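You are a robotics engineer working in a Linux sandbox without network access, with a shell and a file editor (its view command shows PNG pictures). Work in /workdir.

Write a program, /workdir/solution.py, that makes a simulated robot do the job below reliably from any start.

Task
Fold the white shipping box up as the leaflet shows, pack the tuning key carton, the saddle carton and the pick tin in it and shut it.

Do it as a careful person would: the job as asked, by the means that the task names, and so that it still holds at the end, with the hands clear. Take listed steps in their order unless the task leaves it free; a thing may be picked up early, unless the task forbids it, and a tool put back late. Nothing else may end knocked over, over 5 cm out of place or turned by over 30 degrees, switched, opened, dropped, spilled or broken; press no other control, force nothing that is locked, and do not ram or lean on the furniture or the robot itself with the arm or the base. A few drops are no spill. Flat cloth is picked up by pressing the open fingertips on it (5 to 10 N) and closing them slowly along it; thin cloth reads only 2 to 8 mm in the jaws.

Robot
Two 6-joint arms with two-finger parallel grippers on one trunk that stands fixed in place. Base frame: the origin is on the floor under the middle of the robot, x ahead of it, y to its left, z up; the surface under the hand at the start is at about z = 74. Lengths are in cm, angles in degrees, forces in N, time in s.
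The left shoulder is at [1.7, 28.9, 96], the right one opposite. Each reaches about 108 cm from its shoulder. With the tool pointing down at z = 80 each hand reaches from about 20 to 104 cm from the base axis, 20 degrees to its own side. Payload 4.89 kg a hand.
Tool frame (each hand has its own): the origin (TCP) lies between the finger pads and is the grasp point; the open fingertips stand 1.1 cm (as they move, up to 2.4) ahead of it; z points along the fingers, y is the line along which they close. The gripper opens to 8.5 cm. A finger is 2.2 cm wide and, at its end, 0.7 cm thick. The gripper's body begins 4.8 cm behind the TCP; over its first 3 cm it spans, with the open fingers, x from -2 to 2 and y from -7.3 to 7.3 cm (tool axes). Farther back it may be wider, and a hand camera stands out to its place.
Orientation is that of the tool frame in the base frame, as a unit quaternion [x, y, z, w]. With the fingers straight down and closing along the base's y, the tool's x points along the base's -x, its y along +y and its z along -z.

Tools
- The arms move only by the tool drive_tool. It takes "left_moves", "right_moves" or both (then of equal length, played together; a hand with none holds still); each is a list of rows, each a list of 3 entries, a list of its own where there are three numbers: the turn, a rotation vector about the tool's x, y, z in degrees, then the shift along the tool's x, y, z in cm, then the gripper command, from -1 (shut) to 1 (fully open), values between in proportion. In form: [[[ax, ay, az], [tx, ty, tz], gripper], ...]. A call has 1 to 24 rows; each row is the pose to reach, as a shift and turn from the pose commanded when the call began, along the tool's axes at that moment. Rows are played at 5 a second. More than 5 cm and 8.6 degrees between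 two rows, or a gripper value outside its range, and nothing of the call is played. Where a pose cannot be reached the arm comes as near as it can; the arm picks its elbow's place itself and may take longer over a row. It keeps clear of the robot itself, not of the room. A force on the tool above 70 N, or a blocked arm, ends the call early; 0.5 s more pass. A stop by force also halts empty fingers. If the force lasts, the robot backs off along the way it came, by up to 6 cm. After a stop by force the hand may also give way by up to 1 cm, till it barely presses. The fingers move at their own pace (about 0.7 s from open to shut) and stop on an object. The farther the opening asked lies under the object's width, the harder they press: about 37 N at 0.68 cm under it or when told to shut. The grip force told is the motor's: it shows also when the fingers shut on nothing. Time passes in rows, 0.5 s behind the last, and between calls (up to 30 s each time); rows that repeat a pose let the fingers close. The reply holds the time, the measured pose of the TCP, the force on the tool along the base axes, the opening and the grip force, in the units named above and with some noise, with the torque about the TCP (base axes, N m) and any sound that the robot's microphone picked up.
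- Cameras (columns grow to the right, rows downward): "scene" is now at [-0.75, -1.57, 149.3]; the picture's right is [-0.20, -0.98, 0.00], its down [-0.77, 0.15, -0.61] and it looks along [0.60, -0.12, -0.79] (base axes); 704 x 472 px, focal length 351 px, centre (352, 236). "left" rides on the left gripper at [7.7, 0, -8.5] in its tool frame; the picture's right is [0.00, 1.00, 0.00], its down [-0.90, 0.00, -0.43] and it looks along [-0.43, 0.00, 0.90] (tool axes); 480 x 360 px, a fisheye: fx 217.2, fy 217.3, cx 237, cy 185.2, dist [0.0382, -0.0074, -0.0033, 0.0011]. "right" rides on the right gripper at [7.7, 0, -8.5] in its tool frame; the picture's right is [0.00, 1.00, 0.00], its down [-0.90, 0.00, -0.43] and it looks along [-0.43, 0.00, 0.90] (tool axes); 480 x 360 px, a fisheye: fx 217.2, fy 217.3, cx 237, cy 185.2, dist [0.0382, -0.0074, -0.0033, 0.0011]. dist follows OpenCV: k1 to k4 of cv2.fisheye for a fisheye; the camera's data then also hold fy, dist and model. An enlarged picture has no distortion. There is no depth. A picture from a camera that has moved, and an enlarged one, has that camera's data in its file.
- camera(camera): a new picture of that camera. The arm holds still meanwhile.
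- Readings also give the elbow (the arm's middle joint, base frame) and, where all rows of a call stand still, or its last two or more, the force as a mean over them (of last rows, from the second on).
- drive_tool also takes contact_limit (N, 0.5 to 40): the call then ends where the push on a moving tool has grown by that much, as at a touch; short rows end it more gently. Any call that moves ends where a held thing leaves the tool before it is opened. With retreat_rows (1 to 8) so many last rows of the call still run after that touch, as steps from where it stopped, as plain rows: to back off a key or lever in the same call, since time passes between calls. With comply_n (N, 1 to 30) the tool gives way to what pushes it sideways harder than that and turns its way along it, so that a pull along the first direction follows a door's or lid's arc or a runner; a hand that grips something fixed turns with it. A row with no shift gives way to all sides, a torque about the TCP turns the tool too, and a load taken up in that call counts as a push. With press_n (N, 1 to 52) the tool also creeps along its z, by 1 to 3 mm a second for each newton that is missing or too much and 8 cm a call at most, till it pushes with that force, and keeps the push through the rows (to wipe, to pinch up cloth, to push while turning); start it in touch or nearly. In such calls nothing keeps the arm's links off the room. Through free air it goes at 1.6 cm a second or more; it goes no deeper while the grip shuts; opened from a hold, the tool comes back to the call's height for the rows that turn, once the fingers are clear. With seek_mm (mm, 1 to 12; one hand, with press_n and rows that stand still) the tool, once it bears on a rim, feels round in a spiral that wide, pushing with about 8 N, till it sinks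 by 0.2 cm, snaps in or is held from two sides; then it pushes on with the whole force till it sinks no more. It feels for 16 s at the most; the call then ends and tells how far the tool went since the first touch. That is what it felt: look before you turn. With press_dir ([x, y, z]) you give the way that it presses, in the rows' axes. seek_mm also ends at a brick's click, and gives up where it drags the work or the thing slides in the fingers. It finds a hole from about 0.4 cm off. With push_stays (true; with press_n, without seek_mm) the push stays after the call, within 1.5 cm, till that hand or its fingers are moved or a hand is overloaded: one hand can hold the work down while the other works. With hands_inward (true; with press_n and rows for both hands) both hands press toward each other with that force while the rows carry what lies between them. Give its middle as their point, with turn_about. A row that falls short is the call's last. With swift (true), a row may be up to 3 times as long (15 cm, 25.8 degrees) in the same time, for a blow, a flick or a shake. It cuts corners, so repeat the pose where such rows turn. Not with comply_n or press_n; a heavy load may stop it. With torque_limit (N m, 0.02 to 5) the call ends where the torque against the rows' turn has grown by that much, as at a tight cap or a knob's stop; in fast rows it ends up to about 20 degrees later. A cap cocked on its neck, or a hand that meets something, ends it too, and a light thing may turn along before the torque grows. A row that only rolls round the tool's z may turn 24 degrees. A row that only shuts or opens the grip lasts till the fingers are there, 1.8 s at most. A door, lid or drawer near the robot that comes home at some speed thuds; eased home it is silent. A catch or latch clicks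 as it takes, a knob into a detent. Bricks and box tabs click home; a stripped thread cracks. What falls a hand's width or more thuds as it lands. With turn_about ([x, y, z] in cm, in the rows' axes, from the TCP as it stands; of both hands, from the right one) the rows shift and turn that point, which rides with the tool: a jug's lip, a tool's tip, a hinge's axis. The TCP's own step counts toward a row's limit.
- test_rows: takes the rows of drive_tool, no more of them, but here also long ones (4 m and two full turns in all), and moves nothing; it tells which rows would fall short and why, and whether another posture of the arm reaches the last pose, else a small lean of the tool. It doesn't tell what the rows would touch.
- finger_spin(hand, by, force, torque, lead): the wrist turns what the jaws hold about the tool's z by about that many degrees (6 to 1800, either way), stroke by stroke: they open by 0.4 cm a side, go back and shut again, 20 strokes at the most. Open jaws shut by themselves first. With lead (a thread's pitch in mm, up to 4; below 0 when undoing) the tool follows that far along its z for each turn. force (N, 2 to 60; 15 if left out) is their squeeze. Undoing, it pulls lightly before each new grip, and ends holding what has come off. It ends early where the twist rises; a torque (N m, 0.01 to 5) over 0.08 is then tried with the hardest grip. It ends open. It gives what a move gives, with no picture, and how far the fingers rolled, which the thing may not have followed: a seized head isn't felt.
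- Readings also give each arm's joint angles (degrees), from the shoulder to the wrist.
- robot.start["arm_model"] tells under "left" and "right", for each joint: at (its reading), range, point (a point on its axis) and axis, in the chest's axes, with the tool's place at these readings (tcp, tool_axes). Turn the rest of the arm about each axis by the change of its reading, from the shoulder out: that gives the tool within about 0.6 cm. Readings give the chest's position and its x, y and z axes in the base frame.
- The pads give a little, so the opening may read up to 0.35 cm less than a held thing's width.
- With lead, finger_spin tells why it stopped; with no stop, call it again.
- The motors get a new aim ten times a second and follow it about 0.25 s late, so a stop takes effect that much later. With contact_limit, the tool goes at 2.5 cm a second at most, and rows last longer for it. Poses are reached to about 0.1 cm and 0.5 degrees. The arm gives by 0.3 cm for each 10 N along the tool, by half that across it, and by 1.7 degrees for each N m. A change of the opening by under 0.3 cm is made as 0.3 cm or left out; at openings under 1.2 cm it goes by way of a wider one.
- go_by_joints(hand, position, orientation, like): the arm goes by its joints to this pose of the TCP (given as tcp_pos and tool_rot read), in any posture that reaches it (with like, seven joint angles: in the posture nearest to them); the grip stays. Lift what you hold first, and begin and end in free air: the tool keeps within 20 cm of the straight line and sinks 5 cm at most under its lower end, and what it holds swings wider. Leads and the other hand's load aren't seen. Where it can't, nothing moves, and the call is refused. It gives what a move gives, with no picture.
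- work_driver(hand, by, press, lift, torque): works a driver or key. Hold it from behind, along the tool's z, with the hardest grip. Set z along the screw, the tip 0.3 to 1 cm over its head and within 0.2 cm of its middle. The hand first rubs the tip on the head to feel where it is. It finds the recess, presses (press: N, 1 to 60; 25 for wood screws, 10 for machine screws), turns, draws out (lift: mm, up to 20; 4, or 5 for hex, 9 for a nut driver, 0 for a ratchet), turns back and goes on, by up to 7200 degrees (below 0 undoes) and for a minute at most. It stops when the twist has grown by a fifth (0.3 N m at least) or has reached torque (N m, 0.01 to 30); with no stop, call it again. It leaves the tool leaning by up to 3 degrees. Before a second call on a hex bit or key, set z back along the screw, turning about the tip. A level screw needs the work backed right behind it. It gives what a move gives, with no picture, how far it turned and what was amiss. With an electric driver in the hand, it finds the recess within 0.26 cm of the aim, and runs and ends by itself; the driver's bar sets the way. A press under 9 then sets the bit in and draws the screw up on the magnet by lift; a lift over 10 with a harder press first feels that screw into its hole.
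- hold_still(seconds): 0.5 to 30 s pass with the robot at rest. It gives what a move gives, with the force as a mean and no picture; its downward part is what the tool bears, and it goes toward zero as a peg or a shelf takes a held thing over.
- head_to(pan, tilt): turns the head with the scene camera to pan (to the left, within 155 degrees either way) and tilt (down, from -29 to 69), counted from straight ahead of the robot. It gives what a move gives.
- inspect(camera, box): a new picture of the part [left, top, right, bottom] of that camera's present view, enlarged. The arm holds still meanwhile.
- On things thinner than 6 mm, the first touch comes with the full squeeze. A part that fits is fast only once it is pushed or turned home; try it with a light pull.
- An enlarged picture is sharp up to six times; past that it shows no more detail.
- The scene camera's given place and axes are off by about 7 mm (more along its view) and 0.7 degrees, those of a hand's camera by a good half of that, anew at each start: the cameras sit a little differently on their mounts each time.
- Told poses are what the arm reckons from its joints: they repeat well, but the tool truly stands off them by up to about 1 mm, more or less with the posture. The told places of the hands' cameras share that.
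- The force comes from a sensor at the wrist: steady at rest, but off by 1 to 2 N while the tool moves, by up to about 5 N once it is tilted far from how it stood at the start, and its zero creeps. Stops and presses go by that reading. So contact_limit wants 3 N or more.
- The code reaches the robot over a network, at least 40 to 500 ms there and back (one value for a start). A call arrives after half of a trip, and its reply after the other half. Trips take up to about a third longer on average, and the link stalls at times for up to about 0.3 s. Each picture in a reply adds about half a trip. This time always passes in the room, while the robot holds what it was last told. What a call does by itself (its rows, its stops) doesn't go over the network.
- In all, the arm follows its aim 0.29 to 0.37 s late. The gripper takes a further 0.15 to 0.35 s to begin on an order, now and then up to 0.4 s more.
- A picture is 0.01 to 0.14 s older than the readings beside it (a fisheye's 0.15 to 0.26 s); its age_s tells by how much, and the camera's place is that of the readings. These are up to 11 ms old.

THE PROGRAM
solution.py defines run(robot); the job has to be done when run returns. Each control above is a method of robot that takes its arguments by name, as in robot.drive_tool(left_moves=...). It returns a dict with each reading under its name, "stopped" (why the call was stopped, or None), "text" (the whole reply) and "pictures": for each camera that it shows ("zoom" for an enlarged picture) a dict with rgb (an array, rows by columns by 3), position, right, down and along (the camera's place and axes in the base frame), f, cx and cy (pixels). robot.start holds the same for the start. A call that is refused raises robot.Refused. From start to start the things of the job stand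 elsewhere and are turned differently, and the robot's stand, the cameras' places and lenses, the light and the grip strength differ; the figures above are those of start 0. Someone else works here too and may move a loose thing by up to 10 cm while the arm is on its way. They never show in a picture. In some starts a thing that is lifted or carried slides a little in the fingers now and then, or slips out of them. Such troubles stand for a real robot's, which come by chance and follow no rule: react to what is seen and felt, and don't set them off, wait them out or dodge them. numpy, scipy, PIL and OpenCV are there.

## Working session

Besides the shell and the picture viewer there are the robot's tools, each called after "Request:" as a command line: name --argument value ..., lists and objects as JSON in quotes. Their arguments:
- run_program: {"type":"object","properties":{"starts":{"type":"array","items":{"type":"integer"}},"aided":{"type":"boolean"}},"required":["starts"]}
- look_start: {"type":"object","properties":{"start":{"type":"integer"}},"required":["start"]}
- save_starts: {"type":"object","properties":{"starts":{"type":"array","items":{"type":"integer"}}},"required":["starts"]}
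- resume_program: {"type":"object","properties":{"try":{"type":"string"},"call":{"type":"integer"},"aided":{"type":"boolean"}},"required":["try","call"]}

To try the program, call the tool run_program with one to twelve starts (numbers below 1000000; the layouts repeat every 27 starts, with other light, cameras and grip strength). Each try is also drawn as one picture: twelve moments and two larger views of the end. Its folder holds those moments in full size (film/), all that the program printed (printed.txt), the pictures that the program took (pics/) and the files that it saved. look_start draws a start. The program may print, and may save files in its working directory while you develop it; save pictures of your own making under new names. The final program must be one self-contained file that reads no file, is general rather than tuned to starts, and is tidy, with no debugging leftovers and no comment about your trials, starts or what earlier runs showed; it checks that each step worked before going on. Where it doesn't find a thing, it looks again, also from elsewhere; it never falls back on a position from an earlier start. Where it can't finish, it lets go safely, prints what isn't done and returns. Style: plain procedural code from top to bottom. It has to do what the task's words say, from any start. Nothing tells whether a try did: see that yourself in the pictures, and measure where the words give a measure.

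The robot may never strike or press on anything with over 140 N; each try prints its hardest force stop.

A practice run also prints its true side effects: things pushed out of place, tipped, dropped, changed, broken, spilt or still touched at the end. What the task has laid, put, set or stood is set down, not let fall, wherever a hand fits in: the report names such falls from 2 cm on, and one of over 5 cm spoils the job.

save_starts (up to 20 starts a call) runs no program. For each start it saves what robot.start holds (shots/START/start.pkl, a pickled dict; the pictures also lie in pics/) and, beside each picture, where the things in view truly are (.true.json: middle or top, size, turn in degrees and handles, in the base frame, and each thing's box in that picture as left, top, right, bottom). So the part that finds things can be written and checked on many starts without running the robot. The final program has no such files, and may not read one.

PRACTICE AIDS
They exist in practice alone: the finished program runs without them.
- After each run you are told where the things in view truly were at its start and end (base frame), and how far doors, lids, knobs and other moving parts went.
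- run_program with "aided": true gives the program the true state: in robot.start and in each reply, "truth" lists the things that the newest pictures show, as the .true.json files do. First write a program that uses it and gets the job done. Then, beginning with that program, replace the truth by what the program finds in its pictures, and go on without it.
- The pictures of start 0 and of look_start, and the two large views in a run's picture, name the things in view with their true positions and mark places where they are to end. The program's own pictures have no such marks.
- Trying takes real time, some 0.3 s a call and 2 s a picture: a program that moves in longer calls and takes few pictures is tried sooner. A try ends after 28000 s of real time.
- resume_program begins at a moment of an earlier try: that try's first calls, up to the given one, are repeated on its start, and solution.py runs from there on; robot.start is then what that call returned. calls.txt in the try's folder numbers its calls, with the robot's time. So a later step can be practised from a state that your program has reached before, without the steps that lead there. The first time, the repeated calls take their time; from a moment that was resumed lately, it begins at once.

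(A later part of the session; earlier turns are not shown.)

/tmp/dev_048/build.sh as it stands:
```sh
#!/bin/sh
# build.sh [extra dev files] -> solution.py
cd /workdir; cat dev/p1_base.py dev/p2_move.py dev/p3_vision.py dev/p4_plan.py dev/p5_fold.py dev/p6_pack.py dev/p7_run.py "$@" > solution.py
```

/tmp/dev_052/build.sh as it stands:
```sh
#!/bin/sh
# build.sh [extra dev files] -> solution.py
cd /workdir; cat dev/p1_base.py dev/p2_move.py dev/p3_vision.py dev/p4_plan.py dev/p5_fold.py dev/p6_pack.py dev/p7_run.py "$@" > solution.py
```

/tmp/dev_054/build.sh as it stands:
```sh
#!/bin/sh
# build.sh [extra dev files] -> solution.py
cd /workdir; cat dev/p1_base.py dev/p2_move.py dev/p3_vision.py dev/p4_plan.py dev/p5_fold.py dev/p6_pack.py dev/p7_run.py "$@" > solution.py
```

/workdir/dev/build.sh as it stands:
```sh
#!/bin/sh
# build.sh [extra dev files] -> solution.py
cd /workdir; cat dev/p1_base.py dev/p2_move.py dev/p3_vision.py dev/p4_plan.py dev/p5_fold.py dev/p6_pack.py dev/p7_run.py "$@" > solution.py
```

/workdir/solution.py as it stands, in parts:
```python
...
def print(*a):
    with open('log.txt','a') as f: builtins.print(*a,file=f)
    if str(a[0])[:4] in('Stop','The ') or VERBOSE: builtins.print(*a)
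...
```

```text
truly, at the end (base frame, cm): white shipping box lid middle [53.8, -17.5, 79.7], turned to 90.8 degrees (shut 90.0, open 0.0); white shipping box right lid wing middle [46.1, -16.9, 77.6], turned to 89.1 degrees (shut 90.0, open 0.0); white shipping box wall top middle [54.1, -9.5, 79.5], turned to 88.0 degrees (shut 90.0, open 0.0); white shipping box right side middle [45.6, -16.5, 76.8], turned to 90.0 degrees (shut 90.0, open 0.0); white shipping box lid flap middle [54.0, -10.3, 77.7], turned to 88.7 degrees (shut 90.0, open 0.0); white shipping box inner wall middle [54.1, -9.9, 76.9], turned to 91.2 degrees (shut 90.0, open 0.0); white shipping box back wall middle [53.5, -24.6, 76.8], turned to 87.5 degrees (shut 90.0, open 0.0); white shipping box front wall middle [54.1, -9.1, 76.8], turned to 89.5 degrees (shut 90.0, open 0.0); white shipping box left side middle [62.0, -17.1, 76.8], turned to 89.3 degrees (shut 90.0, open 0.0); black power plug middle [69.4, -62.6, 74.6], turned -90.0 degrees; black power plug middle [69.4, -66.2, 74.6], turned -90.0 degrees; black power plug middle [69.4, -59.4, 74.6], turned -90.0 degrees; black power plug middle [69.4, -69.4, 74.6], turned -90.0 degrees; black power plug middle [69.4, -55.8, 74.6], turned -90.0 degrees; black power plug middle [69.4, -73.0, 74.6], turned -90.0 degrees
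truly, parts that move: white shipping box left back ear turns from 90 (shut) to 0 (open) degrees: 0 at the start, -49.4 to 144 on the way, 89.4 at the end; white shipping box left lid wing turns from 90 (shut) to 0 (open) degrees: 0 at the start, 0 to 150.6 on the way, 89 at the end; white shipping box lid turns from 90 (shut) to 0 (open) degrees: 0 at the start, -1.5 to 90.8 on the way, 90.8 at the end; white shipping box back wall turns from 90 (shut) to 0 (open) degrees: -0 at the start, -0 to 90.5 on the way, 87.5 at the end; white shipping box left side turns from 90 (shut) to 0 (open) degrees: -0 at the start, -0 to 152.1 on the way, 89.3 at the end; white shipping box right front ear turns from 90 (shut) to 0 (open) degrees: -0 at the start, -45.9 to 146.5 on the way, 89.6 at the end; white shipping box lid flap turns from 90 (shut) to 0 (open) degrees: 0 at the start, -29.4 to 98.1 on the way, 88.7 at the end; white shipping box right side turns from 90 (shut) to 0 (open) degrees: -0 at the start, -0 to 151.1 on the way, 90 at the end
The box is folded, packed and shut.

start 173: the program ran to its end; ended at 773 s after 413 calls; force stops 0; side effects: none; picture: runs/055_start173/film.png
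truly, at the start (base frame, cm): white shipping box middle [53.8, -26.1, 74.1], turned 172.0 degrees; tuning key carton middle [43.4, -5.8, 75.2], turned -64.0 degrees; white shipping box inside top [53.8, -26.2, 74.3], turned 172.0 degrees; saddle carton middle [78.2, -5.7, 75.0], turned -2.0 degrees; pick tin middle [68.8, 0.3, 74.9], turned 97.0 degrees; white shipping box left lid wing middle [60.8, -47.6, 74.1], turned to 0.0 degrees (shut 90.0, open 0.0); white shipping box left back ear middle [63.2, -37.7, 74.1], turned to 0.0 degrees (shut 90.0, open 0.0); white shipping box lid middle [51.2, -46.0, 74.1], turned to 0.0 degrees (shut 90.0, open 0.0); white shipping box back wall middle [52.5, -36.3, 74.1], turned to -0.0 degrees (shut 90.0, open 0.0); white shipping box lid flap middle [50.0, -55.3, 74.1], turned to 0.0 degrees (shut 90.0, open 0.0); folded yellow t-shirt middle [55.2, 20.5, 77.1], turned -89.0 degrees; black power plug middle [54.4, -60.8, 74.6], turned -90.0 degrees; white shipping box left side middle [64.6, -27.5, 74.1], turned to -0.0 degrees (shut 90.0, open 0.0); white shipping box right lid wing middle [41.5, -45.1, 74.1], turned to 0.0 degrees (shut 90.0, open 0.0); folded yellow t-shirt middle [55.5, 20.9, 75.0], turned -91.0 degrees; black power lead middle [64.9, -62.6, 74.3]
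truly, at the end (base frame, cm): white shipping box lid middle [53.8, -21.8, 79.6], turned to 91.2 degrees (shut 90.0, open 0.0); white shipping box right lid wing middle [46.1, -21.1, 77.6], turned to 88.6 degrees (shut 90.0, open 0.0); white shipping box wall top middle [54.1, -13.7, 79.5], turned to 87.2 degrees (shut 90.0, open 0.0); white shipping box right side middle [45.7, -20.7, 76.8], turned to 90.1 degrees (shut 90.0, open 0.0); white shipping box lid flap middle [54.1, -14.5, 77.6], turned to 88.3 degrees (shut 90.0, open 0.0); white shipping box inner wall middle [54.1, -14.1, 76.9], turned to 92.0 degrees (shut 90.0, open 0.0); white shipping box front wall middle [54.1, -13.4, 76.8], turned to 89.5 degrees (shut 90.0, open 0.0); white shipping box back wall middle [53.5, -28.8, 76.8], turned to 87.5 degrees (shut 90.0, open 0.0); white shipping box left side middle [62.0, -21.3, 76.8], turned to 89.9 degrees (shut 90.0, open 0.0); black power plug middle [54.4, -64.4, 74.6], turned -90.0 degrees; black power plug middle [54.4, -60.8, 74.6], turned -90.0 degrees; black power plug middle [54.4, -67.6, 74.6], turned -90.0 degrees; black power plug middle [54.4, -71.2, 74.6], turned -90.0 degrees; black power plug middle [54.4, -74.4, 74.6], turned -90.0 degrees; black power plug middle [54.4, -78.0, 74.6], turned -90.0 degrees; black power lead middle [64.9, -62.6, 74.3]
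truly, parts that move: white shipping box left lid wing turns from 90 (shut) to 0 (open) degrees: 0 at the start, 0 to 150.5 on the way, 88.8 at the end; white shipping box left back ear turns from 90 (shut) to 0 (open) degrees: 0 at the start, -52 to 147.4 on the way, 89.5 at the end; white shipping box lid turns from 90 (shut) to 0 (open) degrees: 0 at the start, -0.4 to 91.2 on the way, 91.2 at the end; white shipping box back wall turns from 90 (shut) to 0 (open) degrees: -0 at the start, -0 to 90.5 on the way, 87.5 at the end; white shipping box lid flap turns from 90 (shut) to 0 (open) degrees: 0 at the start, -30.7 to 98.7 on the way, 88.3 at the end; white shipping box left side turns from 90 (shut) to 0 (open) degrees: -0 at the start, -0 to 152.9 on the way, 89.9 at the end; white shipping box right lid wing turns from 90 (shut) to 0 (open) degrees: 0 at the start, 0 to 150 on the way, 88.6 at the end; white shipping box inner wall turns from 90 (shut) to 0 (open) degrees: -0 at the start, -0 to 108.9 on the way, 92 at the end
The box is folded, packed and shut.

start 174: the program ran to its end; ended at 834 s after 483 calls; force stops 0; side effects: none; picture: runs/055_start174/film.png
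truly, at the start (base frame, cm): white shipping box middle [65.1, -21.5, 74.1], turned 122.0 degrees; tuning key carton middle [49.9, 4.1, 75.2], turned -148.0 degrees; white shipping box inside top [65.0, -21.6, 74.3], turned 122.0 degrees; saddle carton middle [59.9, 3.7, 75.0], turned 53.0 degrees; pick tin middle [75.3, 5.7, 74.9], turned -124.0 degrees; white shipping box left back ear middle [62.1, -36.1, 74.1], turned to 0.0 degrees (shut 90.0, open 0.0); white shipping box left side middle [70.8, -30.7, 74.1], turned to -0.0 degrees (shut 90.0, open 0.0); white shipping box back wall middle [56.4, -27.0, 74.1], turned to -0.0 degrees (shut 90.0, open 0.0); folded yellow t-shirt middle [65.2, 25.6, 77.1], turned -89.0 degrees; white shipping box left lid wing middle [52.9, -40.6, 74.1], turned to 0.0 degrees (shut 90.0, open 0.0); folded yellow t-shirt middle [65.5, 26.0, 75.0], turned -91.0 degrees; white shipping box left front ear middle [79.5, -25.3, 74.1], turned to -0.0 degrees (shut 90.0, open 0.0); white shipping box lid middle [48.0, -32.1, 74.1], turned to 0.0 degrees (shut 90.0, open 0.0); white shipping box front wall middle [73.9, -16.1, 74.1], turned to -0.0 degrees (shut 90.0, open 0.0); black power plug middle [64.4, -55.8, 74.6], turned -90.0 degrees; white shipping box right back ear middle [50.7, -17.8, 74.1], turned to 0.0 degrees (shut 90.0, open 0.0)
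truly, at the end (base frame, cm): white shipping box lid middle [54.0, -17.6, 79.6], turned to 91.5 degrees (shut 90.0, open 0.0); white shipping box right lid wing middle [46.3, -16.9, 77.5], turned to 89.1 degrees (shut 90.0, open 0.0); white shipping box wall top middle [54.3, -9.5, 79.5], turned to 89.1 degrees (shut 90.0, open 0.0); white shipping box right side middle [45.9, -16.6, 76.8], turned to 89.9 degrees (shut 90.0, open 0.0); white shipping box lid flap middle [54.2, -10.3, 77.5], turned to 88.1 degrees (shut 90.0, open 0.0); white shipping box inner wall middle [54.3, -9.9, 76.8], turned to 90.2 degrees (shut 90.0, open 0.0); white shipping box front wall middle [54.3, -9.2, 76.8], turned to 89.5 degrees (shut 90.0, open 0.0); white shipping box back wall middle [53.7, -24.6, 76.8], turned to 87.5 degrees (shut 90.0, open 0.0); white shipping box left side middle [62.2, -17.2, 76.8], turned to 89.9 degrees (shut 90.0, open 0.0); black power plug middle [64.5, -62.6, 74.6], turned -90.0 degrees; black power plug middle [64.5, -66.2, 74.6], turned -90.0 degrees; black power plug middle [64.5, -59.4, 74.6], turned -90.0 degrees; black power plug middle [64.5, -69.4, 74.6], turned -90.0 degrees; black power plug middle [64.4, -55.8, 74.6], turned -90.0 degrees; black power plug middle [64.5, -73.0, 74.6], turned -90.0 degrees; black power lead middle [75.0, -64.4, 74.3]
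truly, parts that move: white shipping box left back ear turns from 90 (shut) to 0 (open) degrees: 0 at the start, -51.3 to 147.2 on the way, 89.5 at the end; white shipping box left side turns from 90 (shut) to 0 (open) degrees: -0 at the start, -0 to 152.7 on the way, 89.9 at the end; white shipping box back wall turns from 90 (shut) to 0 (open) degrees: -0 at the start, -0 to 90.5 on the way, 87.5 at the end; white shipping box left lid wing turns from 90 (shut) to 0 (open) degrees: 0 at the start, 0 to 151.1 on the way, 89.5 at the end; white shipping box left front ear turns from 90 (shut) to 0 (open) degrees: -0 at the start, -51.3 to 147.7 on the way, 89.6 at the end; white shipping box lid turns from 90 (shut) to 0 (open) degrees: 0 at the start, -1.9 to 91.5 on the way, 91.5 at the end; white shipping box front wall turns from 90 (shut) to 0 (open) degrees: -0 at the start, -0 to 90.5 on the way, 89.5 at the end; white shipping box right back ear turns from 90 (shut) to 0 (open) degrees: 0 at the start, -49.1 to 146.8 on the way, 89.5 at the end
The box is folded, packed and shut.

start 175: the program ran to its end; ended at 752 s after 453 calls; force stops 0; side effects: none; picture: runs/055_start175/film.png
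truly, at the start (base frame, cm): white shipping box middle [55.5, -12.3, 74.1], turned 149.0 degrees; tuning key carton middle [54.8, 15.5, 75.2], turned -9.0 degrees; white shipping box inside top [55.4, -12.5, 74.3], turned 149.0 degrees; saddle carton middle [68.9, 18.0, 75.0], turned 157.0 degrees; pick tin middle [80.5, 12.1, 74.9], turned -26.0 degrees; folded yellow t-shirt middle [55.2, 35.5, 77.1], turned -89.0 degrees; folded yellow t-shirt middle [55.5, 35.9, 75.0], turned -91.0 degrees; white shipping box left back ear middle [59.6, -26.6, 74.1], turned to 0.0 degrees (shut 90.0, open 0.0); white shipping box back wall middle [50.2, -21.2, 74.1], turned to -0.0 degrees (shut 90.0, open 0.0); white shipping box left lid wing middle [53.4, -34.9, 74.1], turned to 0.0 degrees (shut 90.0, open 0.0); white shipping box lid middle [45.2, -29.6, 74.1], turned to 0.0 degrees (shut 90.0, open 0.0); white shipping box left side middle [64.8, -17.8, 74.1], turned to -0.0 degrees (shut 90.0, open 0.0); white shipping box lid flap middle [40.5, -37.7, 74.1], turned to 0.0 degrees (shut 90.0, open 0.0); white shipping box right lid wing middle [36.7, -25.0, 74.1], turned to 0.0 degrees (shut 90.0, open 0.0); white shipping box right back ear middle [41.0, -15.6, 74.1], turned to 0.0 degrees (shut 90.0, open 0.0); black power plug middle [54.4, -45.8, 74.6], turned -90.0 degrees
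truly, at the end (base frame, cm): white shipping box lid middle [54.0, -17.7, 79.8], turned to 89.8 degrees (shut 90.0, open 0.0); white shipping box right lid wing middle [46.3, -17.1, 77.8], turned to 89.4 degrees (shut 90.0, open 0.0); white shipping box wall top middle [54.2, -9.6, 79.5], turned to 89.5 degrees (shut 90.0, open 0.0); white shipping box right side middle [45.8, -16.7, 76.8], turned to 89.6 degrees (shut 90.0, open 0.0); white shipping box lid flap middle [54.2, -10.5, 77.9], turned to 89.4 degrees (shut 90.0, open 0.0); white shipping box inner wall middle [54.2, -10.0, 76.8], turned to 89.7 degrees (shut 90.0, open 0.0); white shipping box back wall middle [53.8, -24.8, 76.8], turned to 87.4 degrees (shut 90.0, open 0.0); white shipping box front wall middle [54.2, -9.3, 76.8], turned to 89.5 degrees (shut 90.0, open 0.0); white shipping box left side middle [62.2, -17.2, 76.8], turned to 89.5 degrees (shut 90.0, open 0.0); black power plug middle [54.4, -63.0, 74.6], turned -90.0 degrees; black power plug middle [54.4, -59.4, 74.6], turned -90.0 degrees; black power plug middle [54.4, -56.2, 74.6], turned -90.0 degrees; black power plug middle [54.4, -52.6, 74.6], turned -90.0 degrees; black power plug middle [54.4, -49.4, 74.6], turned -90.0 degrees; black power plug middle [54.4, -45.8, 74.6], turned -90.0 degrees; black power lead middle [64.9, -61.2, 74.3]
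truly, parts that move: white shipping box left back ear turns from 90 (shut) to 0 (open) degrees: 0 at the start, -52.4 to 145.9 on the way, 89.4 at the end; white shipping box back wall turns from 90 (shut) to 0 (open) degrees: -0 at the start, -0 to 90.5 on the way, 87.4 at the end; white shipping box left lid wing turns from 90 (shut) to 0 (open) degrees: 0 at the start, 0 to 151.1 on the way, 89.3 at the end; white shipping box lid turns from 90 (shut) to 0 (open) degrees: 0 at the start, -0.7 to 89.8 on the way, 89.8 at the end; white shipping box left side turns from 90 (shut) to 0 (open) degrees: -0 at the start, -0 to 153 on the way, 89.5 at the end; white shipping box lid flap turns from 90 (shut) to 0 (open) degrees: 0 at the start, -28.3 to 98.6 on the way, 89.4 at the end; white shipping box right lid wing turns from 90 (shut) to 0 (open) degrees: 0 at the start, 0 to 151.3 on the way, 89.4 at the end; white shipping box right back ear turns from 90 (shut) to 0 (open) degrees: 0 at the start, -46.3 to 146.3 on the way, 89.4 at the end
The box is folded, packed and shut.

start 176: the program ran to its end; ended at 864 s after 493 calls; force stops 0; side effects: none; picture: runs/055_start176/film.png
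truly, at the start (base frame, cm): white shipping box middle [64.5, -7.1, 74.1], turned 171.0 degrees; tuning key carton middle [57.5, 13.6, 75.2], turned 46.0 degrees; white shipping box inside top [64.4, -7.3, 74.3], turned 171.0 degrees; saddle carton middle [93.2, 15.5, 75.0], turned -165.0 degrees; pick tin middle [81.5, 15.8, 74.9], turned 103.0 degrees; folded yellow t-shirt middle [65.2, 35.5, 77.1], turned -89.0 degrees; white shipping box lid middle [61.1, -27.0, 74.1], turned to 0.0 degrees (shut 90.0, open 0.0); white shipping box back wall middle [62.8, -17.3, 74.1], turned to -0.0 degrees (shut 90.0, open 0.0); white shipping box left lid wing middle [70.7, -28.9, 74.1], turned to 0.0 degrees (shut 90.0, open 0.0); white shipping box right lid wing middle [51.5, -25.7, 74.1], turned to 0.0 degrees (shut 90.0, open 0.0); folded yellow t-shirt middle [65.5, 35.9, 75.0], turned -91.0 degrees; white shipping box lid flap middle [59.6, -36.2, 74.1], turned to 0.0 degrees (shut 90.0, open 0.0); white shipping box left back ear middle [73.4, -19.0, 74.1], turned to 0.0 degrees (shut 90.0, open 0.0); white shipping box right back ear middle [52.1, -15.5, 74.1], turned to 0.0 degrees (shut 90.0, open 0.0); white shipping box inner wall middle [67.1, 8.9, 74.1], turned to -0.0 degrees (shut 90.0, open 0.0); white shipping box wall top middle [66.7, 6.0, 74.1], turned to -0.0 degrees (shut 90.0, open 0.0)
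truly, at the end (base frame, cm): white shipping box lid middle [53.8, -17.5, 79.7], turned to 90.7 degrees (shut 90.0, open 0.0); white shipping box right lid wing middle [46.0, -16.8, 77.7], turned to 88.3 degrees (shut 90.0, open 0.0); white shipping box wall top middle [54.1, -9.4, 79.5], turned to 88.1 degrees (shut 90.0, open 0.0); white shipping box right side middle [45.7, -16.4, 76.8], turned to 90.3 degrees (shut 90.0, open 0.0); white shipping box lid flap middle [54.1, -10.2, 77.7], turned to 88.8 degrees (shut 90.0, open 0.0); white shipping box inner wall middle [54.1, -9.8, 76.9], turned to 91.1 degrees (shut 90.0, open 0.0); white shipping box back wall middle [53.5, -24.5, 76.8], turned to 87.5 degrees (shut 90.0, open 0.0); white shipping box front wall middle [54.1, -9.1, 76.8], turned to 89.5 degrees (shut 90.0, open 0.0); white shipping box left side middle [62.0, -17.1, 76.8], turned to 89.2 degrees (shut 90.0, open 0.0); black power plug middle [64.4, -63.0, 74.6], turned -90.0 degrees; black power plug middle [64.4, -59.4, 74.6], turned -90.0 degrees; black power plug middle [64.4, -56.2, 74.6], turned -90.0 degrees; black power plug middle [64.4, -52.6, 74.6], turned -90.0 degrees; black power plug middle [64.4, -49.4, 74.6], turned -90.0 degrees; black power plug middle [64.4, -45.8, 74.6], turned -90.0 degrees; black power lead middle [74.9, -61.2, 74.3]
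truly, parts that move: white shipping box lid turns from 90 (shut) to 0 (open) degrees: 0 at the start, -2.6 to 90.7 on the way, 90.7 at the end; white shipping box back wall turns from 90 (shut) to 0 (open) degrees: -0 at the start, -0.1 to 90.5 on the way, 87.5 at the end; white shipping box left lid wing turns from 90 (shut) to 0 (open) degrees: 0 at the start, 0 to 150.1 on the way, 88.6 at the end; white shipping box right lid wing turns from 90 (shut) to 0 (open) degrees: 0 at the start, 0 to 150.1 on the way, 88.3 at the end; white shipping box lid flap turns from 90 (shut) to 0 (open) degrees: 0 at the start, -31.7 to 98.4 on the way, 88.8 at the end; white shipping box left back ear turns from 90 (shut) to 0 (open) degrees: 0 at the start, -57.6 to 144.1 on the way, 89.4 at the end; white shipping box right back ear turns from 90 (shut) to 0 (open) degrees: 0 at the start, -47.7 to 148.9 on the way, 89.5 at the end; white shipping box inner wall turns from 90 (shut) to 0 (open) degrees: -0 at the start, -0 to 109.3 on the way, 91.1 at the end
The box is folded, packed and shut.

start 177: the program ran to its end; ended at 981 s after 502 calls; force stops 0; side effects: none; picture: runs/055_start177/film.png
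truly, at the start (base frame, cm): white shipping box middle [70.8, -10.8, 74.1], turned 165.0 degrees; tuning key carton middle [67.7, 15.6, 75.2], turned 166.0 degrees; white shipping box inside top [70.8, -11.0, 74.3], turned 165.0 degrees; saddle carton middle [84.6, 12.2, 75.0], turned -126.0 degrees; pick tin middle [93.9, 15.1, 74.9], turned 73.0 degrees; folded yellow t-shirt middle [70.2, 35.5, 77.1], turned -89.0 degrees; folded yellow t-shirt middle [70.5, 35.9, 75.0], turned -91.0 degrees; white shipping box back wall middle [68.2, -20.8, 74.1], turned to -0.0 degrees (shut 90.0, open 0.0); white shipping box right back ear middle [57.8, -18.0, 74.1], turned to 0.0 degrees (shut 90.0, open 0.0); white shipping box lid middle [65.7, -30.3, 74.1], turned to 0.0 degrees (shut 90.0, open 0.0); white shipping box right lid wing middle [56.2, -28.1, 74.1], turned to 0.0 degrees (shut 90.0, open 0.0); white shipping box right side middle [60.4, -8.1, 74.1], turned to -0.0 degrees (shut 90.0, open 0.0); white shipping box left back ear middle [78.7, -23.5, 74.1], turned to 0.0 degrees (shut 90.0, open 0.0); white shipping box left lid wing middle [75.0, -33.1, 74.1], turned to 0.0 degrees (shut 90.0, open 0.0); white shipping box left side middle [81.3, -13.6, 74.1], turned to -0.0 degrees (shut 90.0, open 0.0); white shipping box lid flap middle [63.3, -39.3, 74.1], turned to 0.0 degrees (shut 90.0, open 0.0)
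truly, at the end (base frame, cm): white shipping box lid middle [53.9, -17.8, 79.6], turned to 91.2 degrees (shut 90.0, open 0.0); white shipping box right lid wing middle [46.2, -17.2, 77.6], turned to 88.2 degrees (shut 90.0, open 0.0); white shipping box wall top middle [54.2, -9.7, 79.5], turned to 89.0 degrees (shut 90.0, open 0.0); white shipping box right side middle [45.8, -16.8, 76.8], turned to 89.8 degrees (shut 90.0, open 0.0); white shipping box lid flap middle [54.1, -10.5, 77.6], turned to 88.3 degrees (shut 90.0, open 0.0); white shipping box inner wall middle [54.1, -10.1, 76.8], turned to 90.2 degrees (shut 90.0, open 0.0); white shipping box front wall middle [54.2, -9.4, 76.8], turned to 89.5 degrees (shut 90.0, open 0.0); white shipping box back wall middle [53.7, -24.8, 76.8], turned to 87.5 degrees (shut 90.0, open 0.0); white shipping box left side middle [62.1, -17.3, 76.8], turned to 90.1 degrees (shut 90.0, open 0.0); black power plug middle [69.4, -63.0, 74.6], turned -90.0 degrees; black power plug middle [69.4, -59.4, 74.6], turned -90.0 degrees; black power plug middle [69.4, -56.2, 74.6], turned -90.0 degrees; black power plug middle [69.4, -52.6, 74.6], turned -90.0 degrees; black power plug middle [69.4, -49.4, 74.6], turned -90.0 degrees; black power plug middle [69.4, -45.8, 74.6], turned -90.0 degrees
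truly, parts that move: white shipping box back wall turns from 90 (shut) to 0 (open) degrees: -0 at the start, -0.1 to 90.5 on the way, 87.5 at the end; white shipping box right back ear turns from 90 (shut) to 0 (open) degrees: 0 at the start, -57.1 to 146.5 on the way, 89.5 at the end; white shipping box lid turns from 90 (shut) to 0 (open) degrees: 0 at the start, -2.2 to 91.2 on the way, 91.2 at the end; white shipping box right lid wing turns from 90 (shut) to 0 (open) degrees: 0 at the start, 0 to 150.4 on the way, 88.2 at the end; white shipping box right side turns from 90 (shut) to 0 (open) degrees: -0 at the start, -0 to 154.3 on the way, 89.8 at the end; white shipping box left back ear turns from 90 (shut) to 0 (open) degrees: 0 at the start, -42.2 to 147.4 on the way, 89.5 at the end; white shipping box left lid wing turns from 90 (shut) to 0 (open) degrees: 0 at the start, 0 to 151 on the way, 88.6 at the end; white shipping box left side turns from 90 (shut) to 0 (open) degrees: -0 at the start, -0 to 150.2 on the way, 90.1 at the end
The box is folded, packed and shut.

start 166: the program ran to its end; ended at 831 s after 464 calls; force stops 0; side effects: none; picture: runs/055_start166/film.png
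truly, at the start (base frame, cm): white shipping box middle [52.2, -14.4, 74.1], turned -150.0 degrees; tuning key carton middle [54.5, 11.6, 75.2], turned 115.0 degrees; white shipping box inside top [52.3, -14.5, 74.3], turned -150.0 degrees; saddle carton middle [65.2, 10.1, 75.0], turned -106.0 degrees; pick tin middle [74.4, 11.3, 74.9], turned -135.0 degrees; folded yellow t-shirt middle [55.2, 30.5, 77.1], turned -89.0 degrees; folded yellow t-shirt middle [55.5, 30.9, 75.0], turned -91.0 degrees; white shipping box left front ear middle [56.4, -0.1, 74.1], turned to -0.0 degrees (shut 90.0, open 0.0); white shipping box back wall middle [57.3, -23.3, 74.1], turned to -0.0 degrees (shut 90.0, open 0.0); white shipping box left back ear middle [66.7, -17.9, 74.1], turned to 0.0 degrees (shut 90.0, open 0.0); white shipping box lid middle [62.2, -31.8, 74.1], turned to 0.0 degrees (shut 90.0, open 0.0); white shipping box inner wall middle [44.1, -0.3, 74.1], turned to -0.0 degrees (shut 90.0, open 0.0); white shipping box right back ear middle [47.9, -28.6, 74.1], turned to 0.0 degrees (shut 90.0, open 0.0); white shipping box left lid wing middle [70.8, -27.3, 74.1], turned to 0.0 degrees (shut 90.0, open 0.0); white shipping box wall top middle [45.6, -2.8, 74.1], turned to -0.0 degrees (shut 90.0, open 0.0); white shipping box left side middle [61.6, -9.0, 74.1], turned to -0.0 degrees (shut 90.0, open 0.0)
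truly, at the end (base frame, cm): white shipping box lid middle [53.9, -17.9, 79.6], turned to 91.6 degrees (shut 90.0, open 0.0); white shipping box right lid wing middle [46.2, -17.2, 77.5], turned to 88.9 degrees (shut 90.0, open 0.0); white shipping box wall top middle [54.2, -9.8, 79.5], turned to 89.5 degrees (shut 90.0, open 0.0); white shipping box right side middle [45.8, -16.8, 76.8], turned to 89.8 degrees (shut 90.0, open 0.0); white shipping box lid flap middle [54.2, -10.6, 77.5], turned to 88.0 degrees (shut 90.0, open 0.0); white shipping box inner wall middle [54.2, -10.2, 76.8], turned to 89.7 degrees (shut 90.0, open 0.0); white shipping box back wall middle [53.6, -24.9, 76.8], turned to 87.5 degrees (shut 90.0, open 0.0); white shipping box front wall middle [54.2, -9.5, 76.8], turned to 89.5 degrees (shut 90.0, open 0.0); white shipping box left side middle [62.1, -17.4, 76.8], turned to 89.9 degrees (shut 90.0, open 0.0); black power plug middle [54.4, -64.4, 74.6], turned -90.0 degrees; black power plug middle [54.4, -61.2, 74.6], turned -90.0 degrees; black power plug middle [54.4, -68.0, 74.6], turned -90.0 degrees; black power plug middle [54.4, -57.6, 74.6], turned -90.0 degrees; black power plug middle [54.4, -54.4, 74.6], turned -90.0 degrees; black power plug middle [54.4, -50.8, 74.6], turned -90.0 degrees; black power lead middle [64.9, -66.2, 74.3]
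truly, parts that move: white shipping box left front ear turns from 90 (shut) to 0 (open) degrees: -0 at the start, -54.7 to 146 on the way, 89.6 at the end; white shipping box back wall turns from 90 (shut) to 0 (open) degrees: -0 at the start, -0 to 90.5 on the way, 87.5 at the end; white shipping box left back ear turns from 90 (shut) to 0 (open) degrees: 0 at the start, -54.7 to 147.3 on the way, 89.5 at the end; white shipping box lid turns from 90 (shut) to 0 (open) degrees: 0 at the start, -2.5 to 91.6 on the way, 91.6 at the end; white shipping box inner wall turns from 90 (shut) to 0 (open) degrees: -0 at the start, -0 to 109.6 on the way, 89.7 at the end; white shipping box right back ear turns from 90 (shut) to 0 (open) degrees: 0 at the start, -47 to 146.9 on the way, 89.5 at the end; white shipping box left lid wing turns from 90 (shut) to 0 (open) degrees: 0 at the start, 0 to 150.4 on the way, 88.6 at the end; white shipping box wall top turns from 90 (shut) to 0 (open) degrees: -0 at the start, -0 to 97.8 on the way, 89.5 at the end
The box is folded, packed and shut.
```

```bash
cd /workdir && cp -r dev /tmp/dev_055 && for d in runs/055_*; do echo "${d#runs/055_}: $(grep -E 'packed (pick|tun|sad)' $d/log.txt | sed -E 's/.*packed (...)[a-z ]*/\1/' | tr '\n' ' ') drags=$(grep -c '] drag' $d/log.txt) fetch=$(grep -c '] fetch' $d/log.txt) push=$(grep -c '] push' $d/log.txt) false=$(grep -c ': False' $d/log.txt)"; done; grep -E "^    \[" runs/055_*/log.txt | grep -v "click, click\|lift_off\|fold_front" | cut -c10-230 | sed 's/\/log.txt//; s/the commanded pose is now the//'; grep -E ": False|  \[[0-9]+\] track" runs/055_*/log.txt | cut -c10-170| sed 's/\/log.txt//'
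```

```text
start163: tun[ 2.58 -1.04  1.5 ] 0 0 sad[0.75 3.9  1.3 ] 1 0 pic[-4.21 -0.52  1.3 ] 4 0  drags=0 fetch=0 push=9 false=0
start165: tun[ 2.69 -1.07  1.5 ] 0 0 sad[0.65 4.01 1.3 ] 0 0 pic[-4.27 -0.49  1.3 ] -41 0  drags=0 fetch=1 push=12 false=0
start166: tun[ 2.53 -0.98  1.5 ] 0 0 sad[0.71 3.75 1.3 ] 0 0 pic[-4.37 -0.45  1.3 ] 50 0  drags=0 fetch=0 push=9 false=0
start167: tun[ 2.71 -1.07  1.5 ] 0 0 sad[0.66 4.12 1.3 ] 0 0 pic[-4.39 -0.69  1.3 ] 70 0  drags=0 fetch=1 push=15 false=0
start168: tun[ 2.8  -1.07  1.5 ] 0 0 sad[0.75 3.94 1.3 ] 0 0 pic[-4.14 -0.5   1.3 ] 84 0  drags=1 fetch=0 push=12 false=0
start169: tun[ 2.79 -1.05  1.5 ] 0 0 sad[0.81 3.96 1.3 ] 0 0 pic[-3.98 -0.54  1.3 ] -83 0  drags=0 fetch=0 push=9 false=0
start171: tun[ 2.8  -1.09  1.5 ] 0 0 sad[0.71 4.07 1.3 ] 0 0 pic[-4.38 -0.65  1.3 ] 3 0  drags=0 fetch=1 push=9 false=0
start173: tun[ 2.89 -1.05  1.5 ] 0 0 sad[0.89 4.47 1.3 ] -1 0 pic[-4.29 -0.59  1.3 ] -77 0  drags=0 fetch=0 push=0 false=0
start174: tun[ 2.65 -1.    1.5 ] 0 0 sad[0.67 4.02 1.3 ] -1 0 pic[-4.41 -0.58  1.3 ] 61 0  drags=0 fetch=0 push=9 false=0
start175: tun[ 2.8 -1.1  1.5] -1 0 sad[0.86 3.85 1.3 ] 0 0 pic[-3.82 -0.52  1.3 ] -21 0  drags=0 fetch=0 push=6 false=1
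start176: tun[ 2.91 -1.    1.5 ] 0 0 sad[0.96 4.   1.3 ] -1 0 pic[-4.05 -0.57  1.3 ] -76 0  drags=0 fetch=1 push=6 false=0
start177: tun[ 2.56 -1.07  1.5 ] 0 0 sad[0.59 4.18 1.3 ] 0 0 pic[-4.2  -0.68  1.3 ] 78 0  drags=0 fetch=1 push=9 false=0
start165:    [485] stopped in row 3 (right hand): the held thing left the tool;  shut_box:1402>shut_lid:1506>shut_lid:1355>tuck_flap:1347
start168:    [341] stopped in row 22 (left hand): the held thing left the tool;  pack_items:1398>pack:1497>pack:1289>put_in_box:1236>carry_to:1153>carry:1147
start171:    [191] stopped in row 1 (right hand): the held thing left the tool;  fold_tray:1390>fold_ears:796>fold_ear:774
start174:    [365] stopped in row 17 (left hand): the held thing left the tool;  pack_items:1398>pack:1497>pack:1289>put_in_box:1236>carry_to:1153>carry:1147
start174:    [467] stopped in row 3 (right hand): the held thing left the tool;  shut_box:1402>shut_lid:1506>shut_lid:1355>tuck_flap:1347
start176:    [308] stopped in row 4 (left hand): the held thing left the tool;   pack_items:1398>pack:1497>pack:1289>put_in_box:1236>carry_to:1153>carry:1147
start176:    [469] stopped in row 12 (right hand): the force on the tool changed by as much as was asked; the shut_box:1402>shut_lid:1506>shut_lid:1355>tuck_flap:1343
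start177:    [478] stopped in row 12 (right hand): the force on the tool changed by as much as was asked; the shut_box:1402>shut_lid:1506>shut_lid:1355>tuck_flap:1343
start165:  [127] track ('left',) [ 56.7  -24.34 154.06] moved 0.42 err [-0.1   0.06  0.06] sup 54 ['fold_side:728']
start171:  [115] track ('left', 'right') [ 54.07 -20.68 170.87] moved 0.41 err [ 0.07  0.02 -0.13] sup 47 ['fold_side:735']
start175:[182] t=282 folding a front ear('left', -1, -1): False 0.22 left back ear=84 right back ear=84 right front ear=-23 left front ear=84
```

```bash
cd /workdir && for s in 168 174 176; do echo "== $s"; grep -v TRACK runs/055_start$s/log.txt | grep -A11 -B4 "carry_to" | cut -c1-140; done; echo; grep -v TRACK runs/055_start173/log.txt | grep -B6 "packed sad" | cut -c1-140;  grep -v TRACK runs/055_start175/log.txt | grep -B6 "packed pic" | cut -c1-140
```

```text
== 168
[308] t=629 folding a wing(-1,): True  left lid wing=90 lid flap=-7
[316] t=654 folding the flap(): True  left lid wing=90 right lid wing=90 lid flap=53
  [323] see tun scene [62.7  9.2 97.6]  [ 0.2 -0.1] z 75.2 t 0
  [326] see tun left [62.5  9.3 96.9]  [-0.  0.] z 75.2 t 0
    [341] stopped in row 22 (left hand): the held thing left the tool; the commanded pose is now the pack_items:1398>pack:1497>pack:1289>put
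  [345] see tun left [52.3 -6.2  1.2] NOTFLAT [ 1.1 -0.2] z 75.2 t 0
  [348] see tun left [51.2 -6.1 -2.3]  [ 0.  -0.1] z 75.2 t 0
  [351] drag [51.25 -6.06] -> [48.  1.]
  [359] see tun left [48.8 -0.6 -2.5]  [ 0. -0.] z 75.2 t 0
  [362] see tun left [48.7 -0.6 -2.3]  [-0.1 -0. ] z 75.2 t 0
  [393] see tun left [ 51.1 -16.   -2.3]  [-0.  -0.1] z 75.5 t 0
[396] t=778 packed tuning key carton [ 2.8  -1.07  1.5 ] 0 0
  [400] see sad scene [70.4  9.2 81.7] NOTFLAT [ 0.  -0.1] z 75.0 t 0
  [403] see sad left [70.4  9.3 83.3]  [ 0. -0.] z 75.0 t 0
  [434] see sad left [ 53.  -21.   86.7]  [0. 0.] z 75.3 t 0
[437] t=843 packed saddle carton [0.75 3.94 1.3 ] 0 0
== 174
  [340] see tun left [ 51.3 -15.9  -2.8]  [-0. -0.] z 75.5 t 0
[343] t=612 packed tuning key carton [ 2.65 -1.    1.5 ] 0 0
  [347] see sad scene [ 60.    3.6 -38.7]  [ 0.1 -0.1] z 75.0 t 0
  [350] see sad left [ 59.9   3.6 -36.6]  [ 0.  -0.1] z 75.0 t 0
    [365] stopped in row 17 (left hand): the held thing left the tool; the commanded pose is now the pack_items:1398>pack:1497>pack:1289>put
  [369] see sad left [54.1  3.8 69. ]  [0.1 0.2] z 75.0 t 0
  [372] see sad left [54.   3.5 70.1]  [-0.  -0.1] z 75.0 t 0
  [403] see sad left [ 53.1 -21.   87. ]  [ 0. -0.] z 75.3 t 0
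[406] t=696 packed saddle carton [0.67 4.02 1.3 ] -1 0
  [410] see pic scene [75.4  5.6 17.6]  [ 0.1 -0.1] z 74.9 t 0
  [413] see pic left [ 75.4   5.6 -19.9]  [ 0.1 -0.1] z 74.9 t 0
  [424] in hand [ 0.03 -0.47  5.99] w=5.15 f=17.4
  [427] in hand [-0.02 -0.3   4.82] w=5.15 f=18.1
  [433] in hand [ 0.14 -0.68  7.3 ] w=5.15 f=17.9
  [437] in hand [ 0.22 -1.05  5.98] w=5.15 f=17.9
  [444] see pic left [ 58.5 -16.7 -69.9]  [ 0.1 -0.1] z 75.3 t 0
== 176
[275] t=513 folding a wing(-1,): True  left lid wing=89 lid flap=-7
[283] t=536 folding the flap(): True  lid=2 left lid wing=89 right lid wing=89 lid flap=55
  [290] see tun scene [57.8 13.6 47.4]  [0.3 0. ] z 75.2 t 0
  [293] see tun left [57.6 13.7 46.8]  [0.1 0.1] z 75.2 t 0
    [308] stopped in row 4 (left hand): the held thing left the tool; the commanded pose is now the  pack_items:1398>pack:1497>pack:1289>put
  [312] see tun left [56.3 13.9 36.2]  [0.1 0.2] z 75.2 t 0
  [315] see tun left [56.2 13.8 35.4]  [-0.   0.1] z 75.2 t 0
  [346] see tun left [ 51.1 -15.8  -2.2]  [0.  0.1] z 75.5 t 0
[349] t=622 packed tuning key carton [ 2.91 -1.    1.5 ] 0 0
  [353] see sad scene [ 93.   15.5 109.5] NOTFLAT [-0.2 -0. ] z 75.0 t 0
  [356] see sad left [ 93.4  15.6 105.5]  [0.2 0.1] z 75.0 t 0
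  [370] fetch [ 93.37  15.55 105.54] -> [ 77.     8.   105.08]
  [374] see sad left [ 77.    8.2 107.8]  [0.1 0. ] z 75.0 t 0
  [406] see sad left [ 53.  -20.9  86.4]  [0.1 0.1] z 75.3 t 0
[409] t=712 packed saddle carton [0.96 4.   1.3 ] -1 0
  [413] see pic scene [ 81.6  15.6 -59.3]  [ 0.1 -0.2] z 74.9 t 0

  [303] see sad left [78.2 -5.8 87.9]  [-0.  -0.1] z 75.0 t 0
  [314] in hand None w=5.92 f=12.5
  [317] in hand [-1.16  0.83  4.74] w=5.92 f=12.4
  [323] in hand None w=5.92 f=12.7
  [327] in hand None w=5.92 f=12.1
  [334] see sad left [ 52.8 -25.6  87.1]  [ 0.  -0.1] z 75.3 t 0
[337] t=628 packed saddle carton [0.89 4.47 1.3 ] -1 0
[377] t=622 packed saddle carton [0.86 3.85 1.3 ] 0 0
  [381] see pic scene [ 80.5  12.1 -19.4]  [-0. -0.] z 74.9 t 0
  [384] see pic left [80.4 12.  -9.8]  [-0.1 -0.1] z 74.9 t 0
  [395] in hand [ 0.52 -0.97  7.64] w=5.12 f=17.9
  [398] in hand [ 0.29 -0.37  5.32] w=5.12 f=16.9
  [415] see pic left [ 57.7 -16.7  40.8]  [-0.1 -0.1] z 75.3 t 0
[418] t=671 packed pick tin [-3.82 -0.52  1.3 ] -21 0
```

```bash
cd /workdir && dev/build.sh && cp solution.py /tmp/sol_final1.py && python3 - <<'E'
import ast,re
src=open('solution.py').read();t=ast.parse(src)
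names=[n.name for n in t.body if isinstance(n,(ast.FunctionDef,ast.ClassDef))]
for n in t.body:
    if isinstance(n,ast.Assign):
        names+=[x.id for tg in n.targets for x in ast.walk(tg) if isinstance(x,ast.Name)]
used=[x.id for x in ast.walk(t) if isinstance(x,ast.Name) and isinstance(x.ctx,ast.Load)]
print('unused:',[n for n in names if n not in used],'dupes:',{n for n in names if names.count(n)>1})
for f in ast.walk(t):
    if isinstance(f,ast.FunctionDef):
        st={x.id for x in ast.walk(f) if isinstance(x,ast.Name) and isinstance(x.ctx,ast.Store)}|{a.arg for a in f.args.args}
        ld={x.id for x in ast.walk(f) if isinstance(x,ast.Name) and isinstance(x.ctx,ast.Load)}
        if st-ld-{'_'}: print(f.name,st-ld-{'_'})
print('lines',src.count('\n'),'max len',max(map(len,src.split('\n'))))
print([l.strip() for l in src.split('\n') if re.search(r'truth|open\(|print\(|HOOK|start \d|run \d|pickle',l)])
E
ls runs | sed -E 's/.*start//' | sort -n | uniq | tr '\n' ' '
```

```text
unused: ['run'] dupes: set()
lines 1434 max len 120
['print(f"The {hand} hand could not be lifted clear: {trouble}.")', 'print("The box is folded, packed and shut.")', 'print(f"Stopped: {trouble}. Not done: {\', \'.join(name for name, _ in steps)}.")']
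0 1 2 3 4 6 7 8 11 18 20 24 26 27 28 29 30 32 35 36 37 39 40 41 42 43 44 45 46 48 49 50 51 52 64 108 110 116 118 125 126 127 129 130 131 132 133 163 165 166 167 168 169 171 173 174 175 176 177 
```

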